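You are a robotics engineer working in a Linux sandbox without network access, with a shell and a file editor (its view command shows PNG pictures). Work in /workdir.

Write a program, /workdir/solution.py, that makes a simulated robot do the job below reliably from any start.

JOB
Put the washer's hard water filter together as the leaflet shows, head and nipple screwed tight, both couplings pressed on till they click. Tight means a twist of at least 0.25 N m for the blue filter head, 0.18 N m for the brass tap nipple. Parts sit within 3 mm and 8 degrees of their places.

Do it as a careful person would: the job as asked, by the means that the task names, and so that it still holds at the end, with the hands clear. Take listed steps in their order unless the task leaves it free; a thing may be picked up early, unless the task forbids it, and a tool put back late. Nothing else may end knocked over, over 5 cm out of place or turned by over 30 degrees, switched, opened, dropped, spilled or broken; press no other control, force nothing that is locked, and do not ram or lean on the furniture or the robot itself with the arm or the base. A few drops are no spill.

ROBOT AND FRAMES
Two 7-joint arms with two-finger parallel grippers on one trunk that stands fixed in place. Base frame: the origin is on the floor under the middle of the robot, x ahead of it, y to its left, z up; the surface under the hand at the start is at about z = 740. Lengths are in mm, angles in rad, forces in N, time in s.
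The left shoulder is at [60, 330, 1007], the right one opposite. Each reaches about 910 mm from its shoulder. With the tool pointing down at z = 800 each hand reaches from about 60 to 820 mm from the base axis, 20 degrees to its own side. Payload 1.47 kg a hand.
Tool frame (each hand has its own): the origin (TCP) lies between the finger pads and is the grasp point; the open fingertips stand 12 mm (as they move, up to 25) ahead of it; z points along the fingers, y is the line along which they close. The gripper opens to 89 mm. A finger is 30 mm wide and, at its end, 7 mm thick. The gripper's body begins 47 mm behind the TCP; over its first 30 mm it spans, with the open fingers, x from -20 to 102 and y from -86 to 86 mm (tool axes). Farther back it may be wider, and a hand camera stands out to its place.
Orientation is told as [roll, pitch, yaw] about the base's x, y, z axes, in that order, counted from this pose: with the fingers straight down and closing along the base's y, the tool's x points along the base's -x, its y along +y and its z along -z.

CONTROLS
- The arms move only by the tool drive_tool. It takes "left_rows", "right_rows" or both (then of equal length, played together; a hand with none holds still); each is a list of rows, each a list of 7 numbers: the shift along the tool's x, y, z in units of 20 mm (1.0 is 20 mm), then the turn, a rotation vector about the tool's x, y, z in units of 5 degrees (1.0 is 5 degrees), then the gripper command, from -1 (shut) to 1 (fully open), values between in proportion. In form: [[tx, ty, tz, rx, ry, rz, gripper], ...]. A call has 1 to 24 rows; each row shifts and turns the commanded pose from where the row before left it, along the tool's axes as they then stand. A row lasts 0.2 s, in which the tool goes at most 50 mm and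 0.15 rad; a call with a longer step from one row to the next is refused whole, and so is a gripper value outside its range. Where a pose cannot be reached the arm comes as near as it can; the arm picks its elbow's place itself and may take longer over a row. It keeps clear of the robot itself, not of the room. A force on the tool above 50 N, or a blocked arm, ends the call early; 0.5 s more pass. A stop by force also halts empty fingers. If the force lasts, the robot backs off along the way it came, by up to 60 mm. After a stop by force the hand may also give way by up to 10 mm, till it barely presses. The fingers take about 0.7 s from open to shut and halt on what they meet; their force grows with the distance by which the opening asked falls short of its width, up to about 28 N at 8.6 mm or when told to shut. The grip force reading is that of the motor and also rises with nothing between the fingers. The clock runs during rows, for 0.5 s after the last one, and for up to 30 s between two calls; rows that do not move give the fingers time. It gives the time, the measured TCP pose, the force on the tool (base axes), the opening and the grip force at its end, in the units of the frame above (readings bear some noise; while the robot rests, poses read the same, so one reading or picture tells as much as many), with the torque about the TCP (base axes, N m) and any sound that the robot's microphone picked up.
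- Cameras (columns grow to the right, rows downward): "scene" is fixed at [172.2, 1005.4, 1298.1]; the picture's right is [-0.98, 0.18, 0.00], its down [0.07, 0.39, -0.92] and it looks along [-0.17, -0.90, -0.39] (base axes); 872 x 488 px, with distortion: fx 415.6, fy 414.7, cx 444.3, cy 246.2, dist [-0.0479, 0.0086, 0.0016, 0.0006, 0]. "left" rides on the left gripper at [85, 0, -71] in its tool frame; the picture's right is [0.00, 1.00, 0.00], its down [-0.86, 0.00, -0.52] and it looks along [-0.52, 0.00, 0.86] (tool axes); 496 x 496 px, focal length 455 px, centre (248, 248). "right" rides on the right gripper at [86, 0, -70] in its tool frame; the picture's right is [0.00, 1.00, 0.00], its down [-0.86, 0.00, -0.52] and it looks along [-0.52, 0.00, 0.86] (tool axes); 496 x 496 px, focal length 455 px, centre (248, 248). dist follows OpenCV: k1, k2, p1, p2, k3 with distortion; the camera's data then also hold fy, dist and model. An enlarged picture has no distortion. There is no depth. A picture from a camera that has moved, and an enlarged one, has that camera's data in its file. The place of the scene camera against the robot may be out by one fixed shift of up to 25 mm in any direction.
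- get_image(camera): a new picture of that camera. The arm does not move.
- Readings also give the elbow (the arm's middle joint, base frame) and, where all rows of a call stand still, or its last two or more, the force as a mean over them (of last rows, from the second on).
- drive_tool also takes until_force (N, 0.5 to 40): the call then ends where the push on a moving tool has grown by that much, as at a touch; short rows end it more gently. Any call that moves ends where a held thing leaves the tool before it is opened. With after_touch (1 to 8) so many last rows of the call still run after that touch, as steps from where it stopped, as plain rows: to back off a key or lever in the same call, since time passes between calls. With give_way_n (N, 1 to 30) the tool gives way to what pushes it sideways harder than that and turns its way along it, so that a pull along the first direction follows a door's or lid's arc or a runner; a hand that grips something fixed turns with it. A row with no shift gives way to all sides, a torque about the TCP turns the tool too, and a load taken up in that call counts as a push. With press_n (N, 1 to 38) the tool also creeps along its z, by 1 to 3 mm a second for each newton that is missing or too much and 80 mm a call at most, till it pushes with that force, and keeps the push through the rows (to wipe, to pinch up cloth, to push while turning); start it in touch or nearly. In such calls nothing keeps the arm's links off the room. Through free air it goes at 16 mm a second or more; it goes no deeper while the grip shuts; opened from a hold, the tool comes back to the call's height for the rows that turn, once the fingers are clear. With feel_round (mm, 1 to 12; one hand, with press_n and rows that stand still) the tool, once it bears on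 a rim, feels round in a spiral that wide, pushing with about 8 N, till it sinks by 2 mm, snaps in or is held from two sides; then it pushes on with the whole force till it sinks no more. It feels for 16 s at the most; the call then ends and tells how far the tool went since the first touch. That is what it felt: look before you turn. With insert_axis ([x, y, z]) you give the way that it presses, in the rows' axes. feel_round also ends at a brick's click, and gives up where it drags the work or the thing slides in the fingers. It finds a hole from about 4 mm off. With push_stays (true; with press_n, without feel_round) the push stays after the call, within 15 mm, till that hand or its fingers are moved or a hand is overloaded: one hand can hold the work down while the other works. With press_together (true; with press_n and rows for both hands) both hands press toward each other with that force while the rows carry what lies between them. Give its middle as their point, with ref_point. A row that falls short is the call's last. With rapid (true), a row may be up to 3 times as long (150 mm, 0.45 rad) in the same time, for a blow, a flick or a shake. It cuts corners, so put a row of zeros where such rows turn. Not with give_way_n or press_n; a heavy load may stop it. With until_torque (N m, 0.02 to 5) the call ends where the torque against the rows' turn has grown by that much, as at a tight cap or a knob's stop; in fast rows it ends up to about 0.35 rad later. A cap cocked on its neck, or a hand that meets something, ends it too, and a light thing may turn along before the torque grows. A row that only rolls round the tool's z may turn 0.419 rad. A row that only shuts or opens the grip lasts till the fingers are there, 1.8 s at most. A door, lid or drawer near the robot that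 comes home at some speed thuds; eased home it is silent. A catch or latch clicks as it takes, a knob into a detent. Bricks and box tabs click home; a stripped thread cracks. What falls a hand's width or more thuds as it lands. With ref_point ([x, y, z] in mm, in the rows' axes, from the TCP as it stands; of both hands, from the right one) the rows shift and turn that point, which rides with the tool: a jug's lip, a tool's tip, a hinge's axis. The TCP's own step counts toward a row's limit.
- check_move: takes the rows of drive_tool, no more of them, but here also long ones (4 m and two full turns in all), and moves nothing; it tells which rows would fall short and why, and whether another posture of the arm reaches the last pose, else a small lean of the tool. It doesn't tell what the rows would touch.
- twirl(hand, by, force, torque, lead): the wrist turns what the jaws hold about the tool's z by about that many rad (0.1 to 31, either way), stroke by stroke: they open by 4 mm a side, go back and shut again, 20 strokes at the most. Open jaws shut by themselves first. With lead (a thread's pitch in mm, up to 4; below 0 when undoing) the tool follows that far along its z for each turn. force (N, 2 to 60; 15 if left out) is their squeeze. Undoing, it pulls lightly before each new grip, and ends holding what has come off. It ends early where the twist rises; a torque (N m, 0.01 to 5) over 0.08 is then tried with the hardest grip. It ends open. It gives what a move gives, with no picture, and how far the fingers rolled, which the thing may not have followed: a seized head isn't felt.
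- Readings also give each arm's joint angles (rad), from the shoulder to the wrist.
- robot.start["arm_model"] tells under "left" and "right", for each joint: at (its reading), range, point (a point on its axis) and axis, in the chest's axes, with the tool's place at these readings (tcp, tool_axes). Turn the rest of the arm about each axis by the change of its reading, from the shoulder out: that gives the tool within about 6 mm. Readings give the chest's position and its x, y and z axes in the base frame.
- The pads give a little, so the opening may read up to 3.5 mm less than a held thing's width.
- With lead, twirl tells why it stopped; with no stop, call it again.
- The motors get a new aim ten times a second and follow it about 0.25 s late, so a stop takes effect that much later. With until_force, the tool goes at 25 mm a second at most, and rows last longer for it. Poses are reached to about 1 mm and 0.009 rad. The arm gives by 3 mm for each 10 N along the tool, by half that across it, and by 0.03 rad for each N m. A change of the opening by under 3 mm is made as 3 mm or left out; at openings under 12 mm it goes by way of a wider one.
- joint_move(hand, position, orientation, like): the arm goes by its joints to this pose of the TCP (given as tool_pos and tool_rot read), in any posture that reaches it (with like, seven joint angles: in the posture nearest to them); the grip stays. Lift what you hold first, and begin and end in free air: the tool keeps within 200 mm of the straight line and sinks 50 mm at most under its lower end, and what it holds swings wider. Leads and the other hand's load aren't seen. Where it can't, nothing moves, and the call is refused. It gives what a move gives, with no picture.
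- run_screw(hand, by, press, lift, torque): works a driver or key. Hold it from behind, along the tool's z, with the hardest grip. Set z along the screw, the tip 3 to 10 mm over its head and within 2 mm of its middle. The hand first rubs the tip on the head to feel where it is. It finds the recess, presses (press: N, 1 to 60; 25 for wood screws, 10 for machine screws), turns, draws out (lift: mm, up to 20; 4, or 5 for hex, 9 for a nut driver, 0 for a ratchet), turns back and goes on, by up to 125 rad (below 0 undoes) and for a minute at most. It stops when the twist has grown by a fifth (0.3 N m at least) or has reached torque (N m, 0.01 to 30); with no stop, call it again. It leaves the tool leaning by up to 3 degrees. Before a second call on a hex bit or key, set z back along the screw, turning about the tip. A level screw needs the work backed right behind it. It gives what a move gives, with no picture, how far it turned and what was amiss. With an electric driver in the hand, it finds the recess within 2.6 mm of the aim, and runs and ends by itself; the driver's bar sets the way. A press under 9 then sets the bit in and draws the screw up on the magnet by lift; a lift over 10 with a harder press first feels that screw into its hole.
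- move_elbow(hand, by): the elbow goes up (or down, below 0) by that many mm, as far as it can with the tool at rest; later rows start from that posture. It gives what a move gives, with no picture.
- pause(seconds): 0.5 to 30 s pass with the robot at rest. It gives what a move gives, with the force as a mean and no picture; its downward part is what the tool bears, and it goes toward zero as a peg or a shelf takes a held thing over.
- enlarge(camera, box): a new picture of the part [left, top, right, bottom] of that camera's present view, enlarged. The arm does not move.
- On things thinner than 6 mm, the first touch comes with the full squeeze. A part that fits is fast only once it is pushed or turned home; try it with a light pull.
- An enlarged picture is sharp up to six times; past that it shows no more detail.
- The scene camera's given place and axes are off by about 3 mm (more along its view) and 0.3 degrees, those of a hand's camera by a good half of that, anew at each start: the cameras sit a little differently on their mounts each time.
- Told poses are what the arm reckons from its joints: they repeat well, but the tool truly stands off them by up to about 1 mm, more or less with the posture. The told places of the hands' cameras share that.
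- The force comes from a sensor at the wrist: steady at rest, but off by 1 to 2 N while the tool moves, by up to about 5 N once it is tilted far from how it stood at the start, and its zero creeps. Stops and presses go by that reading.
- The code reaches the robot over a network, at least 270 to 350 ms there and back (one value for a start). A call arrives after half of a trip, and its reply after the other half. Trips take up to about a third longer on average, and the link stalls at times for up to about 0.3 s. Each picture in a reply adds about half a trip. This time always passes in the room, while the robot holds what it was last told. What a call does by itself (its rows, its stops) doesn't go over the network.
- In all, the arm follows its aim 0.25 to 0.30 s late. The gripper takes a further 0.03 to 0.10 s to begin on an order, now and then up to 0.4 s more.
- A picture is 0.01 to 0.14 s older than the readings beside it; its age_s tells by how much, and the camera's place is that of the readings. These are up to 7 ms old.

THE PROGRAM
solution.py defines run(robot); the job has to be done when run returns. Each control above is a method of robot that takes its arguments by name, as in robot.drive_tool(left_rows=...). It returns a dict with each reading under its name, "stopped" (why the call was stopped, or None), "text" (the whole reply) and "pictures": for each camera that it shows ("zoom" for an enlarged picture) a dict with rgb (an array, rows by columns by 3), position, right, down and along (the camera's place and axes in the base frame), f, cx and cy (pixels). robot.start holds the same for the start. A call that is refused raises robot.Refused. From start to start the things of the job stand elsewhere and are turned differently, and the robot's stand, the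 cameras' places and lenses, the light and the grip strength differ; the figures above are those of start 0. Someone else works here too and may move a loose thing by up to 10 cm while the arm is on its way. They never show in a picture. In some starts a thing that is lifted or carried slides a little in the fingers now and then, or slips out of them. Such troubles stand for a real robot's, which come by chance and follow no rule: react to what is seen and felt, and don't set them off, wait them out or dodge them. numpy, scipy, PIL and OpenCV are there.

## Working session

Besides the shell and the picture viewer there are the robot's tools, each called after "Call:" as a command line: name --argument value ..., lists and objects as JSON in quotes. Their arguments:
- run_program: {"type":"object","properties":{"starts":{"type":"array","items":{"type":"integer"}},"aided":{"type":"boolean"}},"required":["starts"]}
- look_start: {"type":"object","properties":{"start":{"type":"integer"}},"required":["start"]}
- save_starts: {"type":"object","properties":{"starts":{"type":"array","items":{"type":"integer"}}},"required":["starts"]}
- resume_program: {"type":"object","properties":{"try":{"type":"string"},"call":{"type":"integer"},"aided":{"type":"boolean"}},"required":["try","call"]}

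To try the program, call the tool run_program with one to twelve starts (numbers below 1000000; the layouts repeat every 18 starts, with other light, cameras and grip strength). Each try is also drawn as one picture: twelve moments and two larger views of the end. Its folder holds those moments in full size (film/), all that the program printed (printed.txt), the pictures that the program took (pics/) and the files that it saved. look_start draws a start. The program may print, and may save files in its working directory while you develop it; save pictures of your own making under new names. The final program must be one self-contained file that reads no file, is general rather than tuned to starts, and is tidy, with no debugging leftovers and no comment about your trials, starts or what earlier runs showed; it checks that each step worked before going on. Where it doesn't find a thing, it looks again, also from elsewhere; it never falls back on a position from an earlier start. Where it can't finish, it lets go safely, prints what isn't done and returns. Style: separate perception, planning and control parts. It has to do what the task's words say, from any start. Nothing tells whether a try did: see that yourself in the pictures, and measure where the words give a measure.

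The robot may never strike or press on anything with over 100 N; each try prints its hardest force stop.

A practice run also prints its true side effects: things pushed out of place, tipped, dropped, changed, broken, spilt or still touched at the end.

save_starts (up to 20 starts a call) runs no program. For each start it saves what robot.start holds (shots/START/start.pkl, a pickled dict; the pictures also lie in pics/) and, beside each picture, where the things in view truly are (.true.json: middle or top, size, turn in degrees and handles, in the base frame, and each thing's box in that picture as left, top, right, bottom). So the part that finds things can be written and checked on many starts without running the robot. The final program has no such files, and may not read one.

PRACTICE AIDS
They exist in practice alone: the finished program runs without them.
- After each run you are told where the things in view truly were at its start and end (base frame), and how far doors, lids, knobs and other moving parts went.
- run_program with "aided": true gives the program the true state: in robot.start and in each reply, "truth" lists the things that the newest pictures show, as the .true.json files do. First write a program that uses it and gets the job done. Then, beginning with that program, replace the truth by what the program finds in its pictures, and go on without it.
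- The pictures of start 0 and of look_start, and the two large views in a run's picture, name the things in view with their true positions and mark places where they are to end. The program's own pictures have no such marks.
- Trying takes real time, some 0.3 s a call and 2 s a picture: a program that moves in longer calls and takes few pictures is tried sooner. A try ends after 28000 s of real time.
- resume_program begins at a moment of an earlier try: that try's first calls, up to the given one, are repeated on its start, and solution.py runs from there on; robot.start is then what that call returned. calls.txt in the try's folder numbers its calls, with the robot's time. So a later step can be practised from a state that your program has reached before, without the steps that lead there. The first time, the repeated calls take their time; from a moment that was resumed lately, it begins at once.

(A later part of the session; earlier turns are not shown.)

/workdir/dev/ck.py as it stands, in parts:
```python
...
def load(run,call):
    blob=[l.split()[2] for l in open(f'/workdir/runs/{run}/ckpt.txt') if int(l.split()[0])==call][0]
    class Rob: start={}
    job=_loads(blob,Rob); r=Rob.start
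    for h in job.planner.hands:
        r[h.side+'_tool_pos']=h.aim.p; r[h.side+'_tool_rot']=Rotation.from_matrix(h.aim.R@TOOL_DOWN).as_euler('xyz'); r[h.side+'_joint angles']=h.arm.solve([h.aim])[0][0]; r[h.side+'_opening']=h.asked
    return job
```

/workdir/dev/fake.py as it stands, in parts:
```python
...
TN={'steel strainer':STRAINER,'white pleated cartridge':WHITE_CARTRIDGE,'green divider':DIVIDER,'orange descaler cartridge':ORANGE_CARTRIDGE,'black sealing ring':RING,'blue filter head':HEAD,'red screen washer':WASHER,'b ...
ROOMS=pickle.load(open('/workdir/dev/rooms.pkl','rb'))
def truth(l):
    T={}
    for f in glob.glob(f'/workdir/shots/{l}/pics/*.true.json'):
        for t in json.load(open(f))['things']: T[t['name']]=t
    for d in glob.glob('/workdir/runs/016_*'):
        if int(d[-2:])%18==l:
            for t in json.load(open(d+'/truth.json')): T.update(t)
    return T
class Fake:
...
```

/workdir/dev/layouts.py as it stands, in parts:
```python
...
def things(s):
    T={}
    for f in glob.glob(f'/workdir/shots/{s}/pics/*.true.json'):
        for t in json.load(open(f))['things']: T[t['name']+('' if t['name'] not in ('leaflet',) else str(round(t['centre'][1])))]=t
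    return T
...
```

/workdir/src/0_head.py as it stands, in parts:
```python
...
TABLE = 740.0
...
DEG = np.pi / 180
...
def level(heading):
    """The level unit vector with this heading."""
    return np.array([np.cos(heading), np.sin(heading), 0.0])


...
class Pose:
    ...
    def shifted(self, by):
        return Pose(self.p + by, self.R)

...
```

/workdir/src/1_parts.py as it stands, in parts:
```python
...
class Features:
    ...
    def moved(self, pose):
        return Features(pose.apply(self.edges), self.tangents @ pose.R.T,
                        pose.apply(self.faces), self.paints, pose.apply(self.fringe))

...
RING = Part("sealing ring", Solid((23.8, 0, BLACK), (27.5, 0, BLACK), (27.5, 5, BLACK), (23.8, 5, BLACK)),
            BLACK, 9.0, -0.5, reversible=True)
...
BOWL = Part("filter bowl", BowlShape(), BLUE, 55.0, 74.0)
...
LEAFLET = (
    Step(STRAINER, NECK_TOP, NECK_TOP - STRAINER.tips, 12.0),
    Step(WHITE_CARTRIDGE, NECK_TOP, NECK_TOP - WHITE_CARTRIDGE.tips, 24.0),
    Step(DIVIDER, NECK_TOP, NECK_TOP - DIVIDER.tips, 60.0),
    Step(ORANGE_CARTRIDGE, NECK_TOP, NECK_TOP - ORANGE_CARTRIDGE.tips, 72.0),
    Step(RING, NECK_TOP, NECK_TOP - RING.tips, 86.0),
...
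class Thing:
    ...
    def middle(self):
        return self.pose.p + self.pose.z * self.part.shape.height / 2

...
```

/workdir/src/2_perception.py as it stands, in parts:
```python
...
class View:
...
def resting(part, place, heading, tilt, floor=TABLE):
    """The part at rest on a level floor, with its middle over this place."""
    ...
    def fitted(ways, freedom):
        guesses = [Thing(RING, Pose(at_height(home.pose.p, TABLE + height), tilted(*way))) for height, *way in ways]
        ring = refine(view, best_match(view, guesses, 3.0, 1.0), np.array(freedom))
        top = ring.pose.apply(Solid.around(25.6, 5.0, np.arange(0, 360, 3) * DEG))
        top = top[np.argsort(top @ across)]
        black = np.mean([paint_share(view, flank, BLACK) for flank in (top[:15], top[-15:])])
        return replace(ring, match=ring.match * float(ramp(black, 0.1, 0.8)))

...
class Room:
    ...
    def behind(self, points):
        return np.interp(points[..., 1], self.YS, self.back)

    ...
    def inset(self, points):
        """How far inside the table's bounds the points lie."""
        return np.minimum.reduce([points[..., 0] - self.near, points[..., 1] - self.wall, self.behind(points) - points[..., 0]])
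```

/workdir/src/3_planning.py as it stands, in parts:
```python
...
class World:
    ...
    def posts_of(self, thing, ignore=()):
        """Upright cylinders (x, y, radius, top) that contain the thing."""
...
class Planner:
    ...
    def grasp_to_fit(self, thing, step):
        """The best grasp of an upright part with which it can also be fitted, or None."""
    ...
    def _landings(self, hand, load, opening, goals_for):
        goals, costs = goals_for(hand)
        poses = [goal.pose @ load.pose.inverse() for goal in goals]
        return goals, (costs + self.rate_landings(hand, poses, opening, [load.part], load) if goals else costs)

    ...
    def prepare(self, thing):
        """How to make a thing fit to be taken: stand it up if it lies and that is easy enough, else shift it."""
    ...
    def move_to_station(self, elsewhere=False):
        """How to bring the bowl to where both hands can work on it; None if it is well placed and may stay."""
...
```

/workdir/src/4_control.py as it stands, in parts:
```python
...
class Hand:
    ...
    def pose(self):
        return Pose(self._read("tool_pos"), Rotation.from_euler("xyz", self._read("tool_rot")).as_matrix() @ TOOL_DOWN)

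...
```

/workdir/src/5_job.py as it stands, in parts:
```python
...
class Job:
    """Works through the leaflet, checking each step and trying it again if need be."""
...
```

View /tmp/b.png

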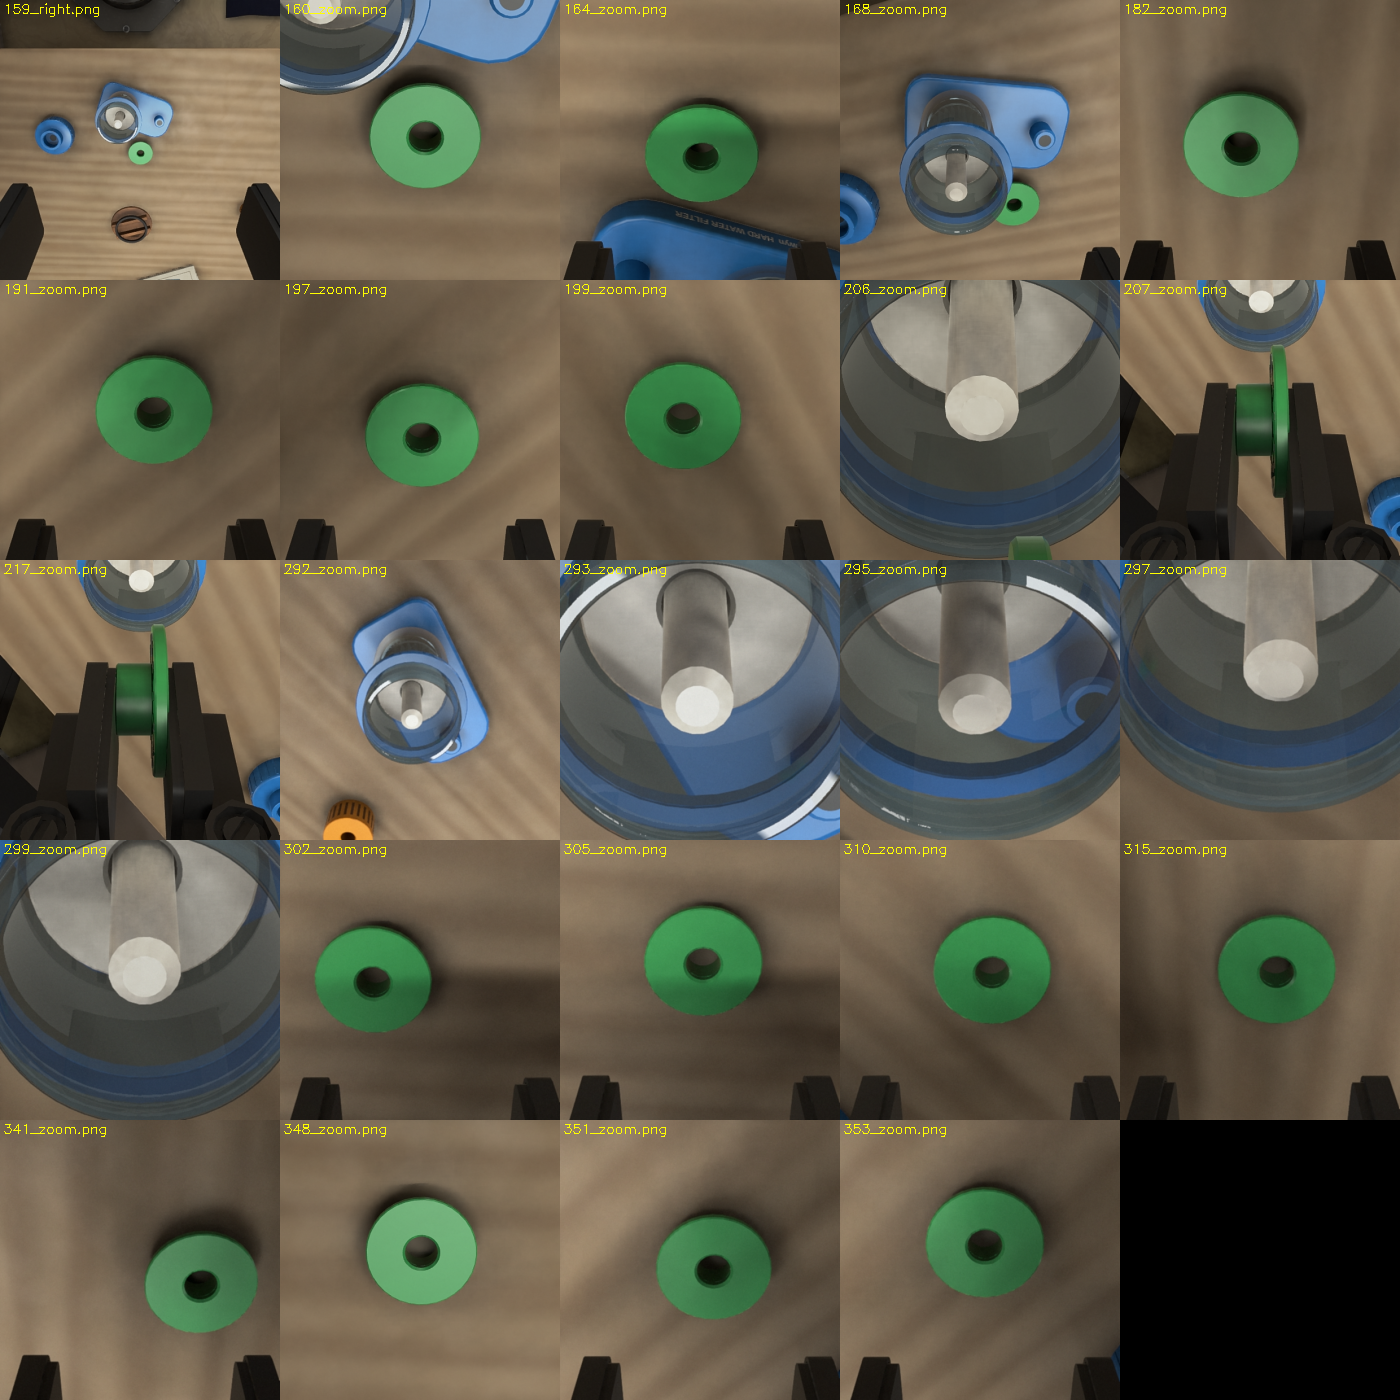

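View /tmp/a.png

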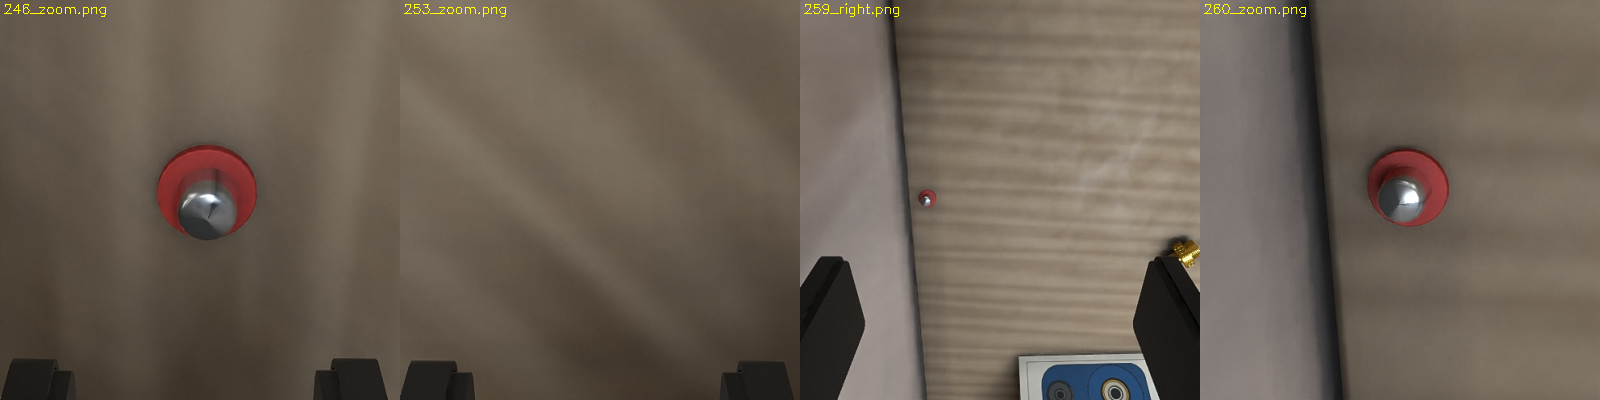

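```bash
cd /workdir; for f in runs/0[2-4]*/log.txt; do grep -B1 "TROUBLE Trouble the .* has slipped" $f | grep -v "^--" | paste - - | awk -v f=$(dirname $f | cut -c6-) '{print f, $0}' | sed 's/  */ /g; s/F \[[^]]*\] T \[[^]]*\]//; s/TROUBLE Trouble the//' | cut -c1-190; done | tail -70; cat dev/fake.py
```

```text
022_start0 218 374.5 R joint [393.8, 39.8, 804.9] h135 l0 dq0.18  o 26.0 stopped (right hand): the held thing left the tool; the commanded pose is now the measured one	 218 374.5  orange car
022_start3 146 268.0 L rows3 g5 [571.4, 9.7, 807.4] h-0 l0  o 4.4 stopped in row 3 (left hand): the held thing left the tool; the commanded pose is now the measured one	 146 268.0  sealing r
022_start3 161 298.7 L joint [360.2, -0.4, 930.6] h-5 l1 dq0.13  o 4.0 heard: thud | stopped (left hand): the held thing left the tool; the commanded pose is now the measured one	 161 298.7 
022_start5 150 278.3 R rows3 g5 [729.3, -19.5, 806.0] h120 l10  o 4.1 stopped in row 3 (right hand): the held thing left the tool; the commanded pose is now the measured one	 150 278.3  seal
024_start34 395 943.7 L rows3 g11 [529.1, -101.0, 813.4] h45 l18  o 11.5 stopped in row 3 (left hand): the held thing left the tool; the commanded pose is now the measured one	 395 943.7  gr
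024_start38 463 970.1 L rows3 g11 [466.7, 187.5, 878.0] h75 l28  o 11.2 stopped in row 3 (left hand): the held thing left the tool; the commanded pose is now the measured one	 463 970.1  gre
029_start40 264 603.4 R joint [605.7, -225.1, 833.0] h-90 l30 dq0.03  o 17.1 stopped (right hand): the held thing left the tool; the commanded pose is now the measured one	 264 603.4  tap ni
029_start41 35 88.2 R joint [666.6, -107.4, 904.5] h30 l0 dq1.94  o 43.9 stopped (right hand): the held thing left the tool; the commanded pose is now the measured one	 35 88.2  filter bowl 
029_start48 172 354.7 R joint [446.7, 136.2, 928.4] h76 l0 dq0.02  o 43.5 stopped (right hand): the held thing left the tool; the commanded pose is now the measured one	 172 354.7  filter he
031_start103 173 332.0 L rows3 g5 [419.2, 98.2, 874.9] h-150 l0  o 4.1 stopped in row 3 (left hand): the held thing left the tool; the commanded pose is now the measured one	 173 332.0  seal
031_start103 186 355.6 L rows3 g5 [421.0, 102.1, 874.7] h-150 l0  o 4.1 stopped in row 3 (left hand): the held thing left the tool; the commanded pose is now the measured one	 186 355.6  sea
031_start103 218 417.3 L rows5 g5 f6 [413.3, 98.5, 927.7] h5 l0  o 3.5 stopped in row 1 (left hand): the held thing left the tool; the commanded pose is now the measured one	 218 417.3  seal
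031_start113 329 828.4 R rows13 g15 f3.5 [640.3, -281.4, 774.8] h-90 l60  o 15.6 stopped in row 4 (right hand): the held thing left the tool; the commanded pose is now the measured one	 329 
031_start115 336 833.6 R joint [557.3, -236.6, 841.0] h70 l22 dq3.07  o 15.1 stopped (right hand): the held thing left the tool; the commanded pose is now the measured one	 336 833.6  yellow
031_start98 325 786.9 R rows3 g15 [622.9, -274.4, 798.8] h91 l30  o 15.5 stopped in row 3 (right hand): the held thing left the tool; the commanded pose is now the measured one	 325 786.9  y
035_start201 380 882.0 R joint [526.8, -148.0, 811.8] h35 l20 dq1.35  o 15.3 stopped (right hand): the held thing left the tool; the commanded pose is now the measured one	 380 882.0  grey c
035_start205 266 606.0 L joint [742.5, -75.9, 833.3] h-73 l50 dq0.02  o 16.7 stopped (left hand): the held thing left the tool; the commanded pose is now the measured one	 266 606.0  tap nip
040_start225 36 84.1 R rows3 g44 [462.5, -379.0, 865.7] h135 l0  o 44.3 stopped in row 3 (right hand): the held thing left the tool; the commanded pose is now the measured one	 36 84.1  filt
040_start225 323 786.1 R joint [459.3, -63.7, 835.0] h90 l36 dq0.02  o 15.5 stopped (right hand): the held thing left the tool; the commanded pose is now the measured one	 323 786.1  yellow 
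040_start229 110 220.3 R joint [384.2, 77.3, 910.2] h105 l0 dq0.25  o 7.1 heard: thud | stopped (right hand): the held thing left the tool; the commanded pose is now the measured one	 110 22
040_start229 482 1082.0 R joint [519.6, -164.7, 835.1] h-89 l35 dq3.57  o 15.2 heard: thud | stopped (right hand): the held thing left the tool; the commanded pose is now the measured one	 4
040_start232 39 87.0 R joint [567.9, -146.2, 883.4] h48 l0 dq1.39  o 43.9 stopped (right hand): the held thing left the tool; the commanded pose is now the measured one	 39 87.0  filter bowl
040_start234 261 571.6 R rows3 g17 [457.4, -170.4, 799.3] h121 l30  o 17.3 stopped in row 3 (right hand): the held thing left the tool; the commanded pose is now the measured one	 261 571.6 
041_start236 182 329.7 L rows3 g5 [449.7, 98.1, 874.3] h-150 l0  o 4.9 stopped in row 3 (left hand): the held thing left the tool; the commanded pose is now the measured one	 182 329.7  seal
041_start236 373 849.7 L joint [508.3, -44.6, 924.7] h-120 l51 dq0.04  o 14.8 heard: thud | stopped (left hand): the held thing left the tool; the commanded pose is now the measured one	 373
041_start238 59 137.0 R rows3 g7 [608.7, -167.9, 798.3] h135 l0  o 7.8 stopped in row 3 (right hand): the held thing left the tool; the commanded pose is now the measured one	 59 137.0  stee
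041_start238 274 624.1 R rows3 g17 [601.0, -243.6, 804.6] h-0 l0  o 16.4 stopped in row 3 (right hand): the held thing left the tool; the commanded pose is now the measured one	 274 624.1  t
041_start238 347 851.9 L rows3 g15 [657.5, 183.5, 798.3] h91 l30  o 15.2 stopped in row 3 (left hand): the held thing left the tool; the commanded pose is now the measured one	 347 851.9  ye
"""kinematic dry run of the job's planning, with true places in place of pictures"""
import pickle,sys,json,glob,time
for f in sorted(glob.glob('/workdir/src/[0-5]_*.py')): exec(compile(open(f).read(),f,'exec'))
np.set_printoptions(precision=0,suppress=True,linewidth=200)
TN={'steel strainer':STRAINER,'white pleated cartridge':WHITE_CARTRIDGE,'green divider':DIVIDER,'orange descaler cartridge':ORANGE_CARTRIDGE,'black sealing ring':RING,'blue filter head':HEAD,'red screen washer':WASHER,'brass tap nipple':NIPPLE,'yellow hose coupling':YELLOW_COUPLING,'grey hose coupling':GREY_COUPLING,'clear filter bowl':BOWL}
ROOMS=pickle.load(open('/workdir/dev/rooms.pkl','rb'))
def truth(l):
    T={}
    for f in glob.glob(f'/workdir/shots/{l}/pics/*.true.json'):
        for t in json.load(open(f))['things']: T[t['name']]=t
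    for d in glob.glob('/workdir/runs/016_*'):
        if int(d[-2:])%18==l:
            for t in json.load(open(d+'/truth.json')): T.update(t)
    return T
class Fake:
    class Refused(Exception): pass
    def __init__(s,l):
        s.start=pickle.load(open(f'/workdir/shots/{l}/start.pkl','rb')); s.r=dict(s.start); s.n=0
    def put(s,side,pose,q):
        s.r=dict(s.r); s.r[side+'_tool_pos']=pose.p; s.r[side+'_tool_rot']=Rotation.from_matrix(pose.R@TOOL_DOWN).as_euler('xyz'); s.r[side+'_joint angles']=q; s.r['stopped']=None; s.r['text']='click'; return s.r
    def joint_move(s,hand,position,orientation,like):
        s.n+=1; return s.put(hand,Pose(np.array(position),Rotation.from_euler('xyz',orientation).as_matrix()@TOOL_DOWN),like)
    def pause(s,**k): return s.r
    def twirl(s,**k): s.r=dict(s.r,text='rose to the torque'); return s.r
    def drive_tool(s,**k):
        side='left' if 'left_rows' in k else 'right'; h=s.hands[side=='right']; p=h.aim
        for r in k[side+'_rows']:
            assert np.linalg.norm(r[:3])*20<=50 and np.linalg.norm(r[3:6])*5*DEG<=.15
            p=p@Pose(np.array(r[:3])*20,turn(np.array(r[3:6])*5*DEG))
        q,c=h.arm.solve([p])
        if not np.isfinite(c[0]): print('   unreachable row',side,p.p)
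        w=(r[6]+1)*44.5; o=s.r[side+'_opening']; s.put(side,p,q[0])
        s.r[side+'_opening']=max(w,s.w.get(side,0)) if w<o else w
        if 'until_torque' in k: s.r['stopped']='torque'
        return s.r
def dry(l,seed,verbose=False,jitter=0):
    rng=np.random.default_rng(seed); rob=Fake(l); job=Job(rob); rob.hands=job.planner.hands; rob.w={}; W=job.world; notes=[]
    def survey():
        for x,y,h in Scout.SURVEY: job.scout._view_from(np.array([x,y,TABLE]),560,66*DEG,h*DEG)
        for n,t in truth(l).items():
            if n in TN:
                p=TN[n]; c=np.array(t['centre'])
                W.things[p]=resting(p,c-20*level(t['yaw']*DEG),t['yaw']*DEG,0) if p is BOWL else resting(p,c,rng.uniform(-np.pi,np.pi)*(t['tilt']>30),t['tilt']*DEG,753. if p is RING else TABLE)
        P=np.array([t.middle for t in W.things.values()]); r=W.room
        r.near,r.wall,r.back,r.clutter=ROOMS.get(l,(P[:,0].min()-45,P[:,1].min()-70,r.back*0+P[:,0].max()+55,[]))
        for p in list(W.things):
            if jitter and p is not RING and rng.random()<jitter:
                for _ in range(50):
                    d=level(rng.uniform(0,7))*rng.uniform(30,100); t=W.things[p]
                    if W.room_at((t.middle+d)[None],[p])[0]>(70 if p is BOWL else 40) and min(level_distance(t.middle+d,h.arm.shoulder) for h in rob.hands)<700: W.things[p]=replace(t,pose=t.pose.shifted(d)); break
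    job.scout.survey=survey
    Hand.view=lambda *a,**k:None
    job.scout.search=lambda p:True; globals()['paint_share']=lambda *a:0.; globals()['shows_paint']=globals()['shows_ribs']=lambda *a:True
    job.scout.confirm=lambda h,p:W.things[p]
    job.scout.sight_landmark=lambda h,p=None:(None,W.landmark(p))
    job.scout.sight_load=lambda h:None
    globals()['fit_height']=lambda v,t,lo,hi:replace(W.seat(t.part,W.fitted[t.part]),match=1.); globals()['fit_ring']=lambda v,t:replace(t,match=1.)
    Lens.calibrate=lambda s,x:setattr(s,'calibrated',True)
    co=getattr(Hand,'_co',Hand.close_on); Hand._co=co
    def close_on(s,w): rob.w[s.side]=w; return co(s,w)
    Hand.close_on=close_on
    tk=job.worker.take
    def take(g):
        t=W.things[g.load.part]; notes.append(f"{g.load.part.name.split()[0][:4] if g.load.part not in(HEAD,BOWL) else g.load.part.name[7:]}:{g.hand.side[0]}{angle_between(-g.pose.z,UP)/DEG:.0f}/{g.cost:.0f}"); tk(g)
    job.worker.take=take
    job.TRIES=2; t0=time.time()
    import io,contextlib
    o=io.StringIO()
    with contextlib.redirect_stdout(o): job.run()
    b=W.things[BOWL]
    print(l,'OK ' if len(job.done)==10 else 'FAIL',f'{time.time()-t0:.0f}s jm{rob.n} st{b.pose.p[:2]}{b.heading/DEG:.0f}',' '.join(notes),'' if o.getvalue().startswith('The filter') else '\n   '+o.getvalue().replace('\n',' | '),flush=True)
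    return job
if __name__=='__main__':
    for l in eval(sys.argv[1]):
        if all(n in truth(l) for n in TN): dry(l,int(sys.argv[2]) if len(sys.argv)>2 else 0,jitter=float(sys.argv[3]) if len(sys.argv)>3 else 0)
        else: print(l,'missing',[n for n in TN if n not in truth(l)])
```

```bash
cd /workdir; cut -c1-220 /tmp/make.py | head -30; ls /tmp/*.py dev; cat /tmp/p1.py; sed -n 268,296p src/3_planning.py; python3 - <<'E'
import pickle,numpy as np
R=pickle.load(open('/workdir/dev/rooms.pkl','rb'))
for l,r in sorted(R.items()): print(l,r[0],r[1],r[2].min(),len(r[3]))
E
nproc
```

```text
def _MAKE(robot):
    st=_pk.loads(_b64.b64decode(b'gASVihgAAAAAAAB9lCiMB3N0b3BwZWSUTowEdGV4dJRY2gIAAGNsb2NrOiAwLjAKbGVmdF90b29sX3BvczogWzQ1MC43LCAxMDYuMCwgMTA0OC4zXQpsZWZ0X3Rvb2xfcm90OiBbMC4wLCAwLjAsIDAuMF0KbGVmdF93cmlzdF9mb3JjZTogWzAuMC
    class R: start=st
    job=Job(R); link=job.planner.hands[0].link; link.robot=robot; link.reading=robot.start
    for h,c,e in zip(job.planner.hands,[[0.9151119402985075, 1.0, 1.115546875], [0.9548319327731092, 1.0, 1.033671875]],[[0.16914739183552227, -0.7467195809683381, 1.1618924929479166, -0.00023527192859753006, 0.001357627
        h.lens.cast=np.array(c); h.lens.error=np.array(e); h.lens.calibrated=True; h.aim=h.pose; h.asked=h.opening
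    return job

/tmp/bias.py
/tmp/bias2.py
/tmp/d.py
/tmp/d1.py
/tmp/d2.py
/tmp/e.py
/tmp/e1.py
/tmp/e2.py
/tmp/e3.py
/tmp/expA.py
/tmp/expB.py
/tmp/expC.py
/tmp/g.py
/tmp/h.py
/tmp/make.py
/tmp/mk.py
/tmp/p1.py
/tmp/p2.py
/tmp/p3.py
/tmp/p30.py
/tmp/p31.py
/tmp/p32.py
/tmp/p4.py
/tmp/p5.py
/tmp/r.py
/tmp/r1.py
/tmp/r2.py
/tmp/stop.py
/tmp/t.py
/tmp/t1.py
/tmp/t2.py
/tmp/t3.py
/tmp/t4.py
/tmp/t5.py
/tmp/w1.py
/tmp/w2.py
/tmp/x0.py
/tmp/x1.py
/tmp/x2.py
/tmp/x3.py
/tmp/x4.py

dev:
ab.py
base.py
base2.py
build.sh
calib.py
ck.py
col.py
fake.py
geo0.py
layouts.py
lg.sh
mont.py
pt.py
resume.sh
rooms.pkl
sheet.py
show.py
solid0.py
stats.py
t1.py
t2.py
trace.py
tri.py
tri.sh
import re
def sub(f,a,b,n=1):
    s=open(f).read(); assert s.count(a)>=1,(f,a); assert n==0 or s.count(a)==n,(f,a,s.count(a)); open(f,'w').write(s.replace(a,b))
H,P,V,L,C,J=[f'/workdir/src/{x}.py' for x in '0_head 1_parts 2_perception 3_planning 4_control 5_job'.split()]
        for x, y, radius, top in self.world.posts(ignore):
            low = points[:, lowest < top + 40]
            beside, above = np.hypot(low[..., 0] - x, low[..., 1] - y) - radius, low[..., 2] - top
            gaps.append(np.where((beside > 0) & (above > 0), np.hypot(beside, above), np.maximum(beside, above)))
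            beside, above = np.hypot(centres[..., 0] - x, centres[..., 1] - y), np.maximum(centres[..., 2] - top, 0)
            gaps.append(np.hypot(beside, above) - radii - radius)
        return np.min([gap.min(1, initial=np.inf) for gap in gaps], 0)

    def rate(self, hand, poses, opening, least=3.0, **surroundings):
        """How awkward each pose is for the hand: inf where it is out of reach or has too little room."""
        angles, costs = hand.arm.solve(poses)
        places, frames = np.array([pose.p for pose in poses]), np.array([pose.R for pose in poses])
        costs += 6 * ramp(-hand.arm.side * places[:, 1], 180, 380)
        for end in (pose for its_hand, pose in self.dead_ends if its_hand is hand):
            costs += 25 * ((np.linalg.norm(places - end.p, axis=1) < 40) & (np.sum(frames * end.R, (1, 2)) > 2.6))
        some = np.flatnonzero(np.isfinite(costs))
        if len(some):
            gaps = self.clearance(hand, angles[some], opening, [poses[i] for i in some], **surroundings)
            costs[some] += np.where(gaps < least, np.inf, 12 * np.exp(-np.maximum(gaps, 0) / 11))
        return costs

    def rate_landings(self, hand, poses, opening, ignore=(), load=None):
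        """As `rate`, for poses to which the hand comes along its fingers."""
        costs = self.rate(hand, poses, opening, ignore=ignore, load=load, landing=True)
        for distance, least in ((STANDOFF / 2, 3.0), (STANDOFF, 8.0)):
            some = np.flatnonzero(np.isfinite(costs))
            if len(some):
                standoffs = [backed_off(poses[i], distance) for i in some]
                costs[some] += 0.3 * self.rate(hand, standoffs, opening, least, ignore=ignore)
0 282.5 -597.5 720.0 3
1 277.5 -497.5 740.0 0
2 327.5 -492.5 765.0 0
3 277.5 -492.5 690.0 0
4 432.5 -592.5 905.0 3
5 427.5 -492.5 830.0 0
6 377.5 -542.5 770.0 2
7 332.5 -497.5 800.0 0
8 382.5 -492.5 825.0 0
9 277.5 -497.5 705.0 0
10 332.5 -492.5 730.0 1
11 232.5 -542.5 665.0 1
12 327.5 -592.5 720.0 5
13 277.5 -542.5 700.0 0
14 277.5 -492.5 710.0 0
15 327.5 -497.5 770.0 0
16 232.5 -492.5 675.0 1
17 277.5 -492.5 680.0 0
2
```

```bash
cd /workdir; cat > dev/moved.py <<'E'
"""can the planner still take a part that has been moved? moved.py layouts seed n"""
__name__='x'; exec(open('/workdir/dev/fake.py').read())
def setup(l,rng):
    rob=Fake(l); job=Job(rob); W=job.world
    for n,t in truth(l).items():
        if n in TN:
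            p=TN[n]; c=np.array(t['centre'])
            W.things[p]=resting(p,c-20*level(t['yaw']*DEG),t['yaw']*DEG,0) if p is BOWL else resting(p,c,rng.uniform(-np.pi,np.pi)*(t['tilt']>30),t['tilt']*DEG,753. if p is RING else TABLE)
    r=W.room; r.near,r.wall,r.back,r.clutter=ROOMS[l]
    return job
def displaced(W,p,rng):
    t=W.things[p]
    for _ in range(200):
        d=level(rng.uniform(0,7))*rng.uniform(50,100)
        n=replace(t,pose=t.pose.shifted(d))
        if p is RING: n=resting(RING,n.middle,0,0)
        posts=W.posts([p]); 
        if p is RING: posts=np.vstack([posts,[*t.middle[:2],36,753]])
        own=np.array(W.posts_of(n))
        gap=(np.linalg.norm(own[:,None,:2]-posts[:,:2],axis=2)-posts[:,2]-own[:,2:3]).min()
        if gap>5 and (W.room.inset(np.column_stack([own[:,:2],own[:,3]]))-own[:,2]).min()>5: return n,gap
    return t,99
def describe(W,t,gap): 
    m=t.middle; r=W.room
    return f"{t.part.name} at {m} t{t.tilt/DEG:.0f} h{t.heading/DEG:.0f} wall {m[1]-r.wall:.0f} near {m[0]-r.near:.0f} back {r.behind(m)-m[0]:.0f} gap {gap:.0f}"
if sys.argv[0].endswith('moved.py'):
  bad=tot=0; t0=time.time()
  for l in eval(sys.argv[1]):
    rng=np.random.default_rng(int(sys.argv[2])*100+l); job=setup(l,rng); W=job.world; P=job.planner
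    for step in (None,)+LEAFLET:
        p=step.part if step else BOWL; t=W.things[p]
        for k in range(int(sys.argv[3])):
            W.things[p],gap=displaced(W,p,rng); n=W.things[p]; tot+=1
            try:
                if p is BOWL: P.move_to_station()
                elif not (n.tilt<.5 and P.grasp_to_fit(n,step)): P.prepare(n)
            except NoWay as e: bad+=1; print(l,describe(W,n,gap),flush=True)
            W.things[p]=t
        if p is BOWL:
            mv=P.move_to_station()
            if mv:
                g,gf=mv; goals,c=P._landings(g.hand,g.load,g.opening,gf); W.things[BOWL]=goals[int(np.argmin(c))]
        else:
            if p is RING: W.rest=t.middle
            del W.things[p]; W.fitted[p]=step.home
  print('failed',bad,'of',tot,f'{time.time()-t0:.0f}s')
E
export OMP_NUM_THREADS=1 OPENBLAS_NUM_THREADS=1; (timeout 560 python3 dev/moved.py "range(0,18,2)" 0 4 > /tmp/m0.txt 2>&1 &  timeout 560 python3 dev/moved.py "range(1,18,2)" 0 4 > /tmp/m1.txt 2>&1; wait); cat /tmp/m0.txt /tmp/m1.txt
```

```text
14 yellow coupling at [ 368. -467.  752.] t100 h-12 wall 26 near 90 back 1632 gap 228
14 yellow coupling at [ 403. -469.  752.] t100 h-12 wall 24 near 125 back 1597 gap 232
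14 yellow coupling at [ 315. -452.  752.] t100 h-12 wall 40 near 38 back 1685 gap 220
failed 3 of 396 149s
5 filter bowl at [ 801. -193.  791.] t0 h-115 wall 300 near 373 back 59 gap 122
5 grey coupling at [ 667. -446.  752.] t100 h180 wall 47 near 240 back 1333 gap 394
5 grey coupling at [ 524. -458.  752.] t100 h180 wall 34 near 97 back 1476 gap 426
failed 3 of 396 145s
```

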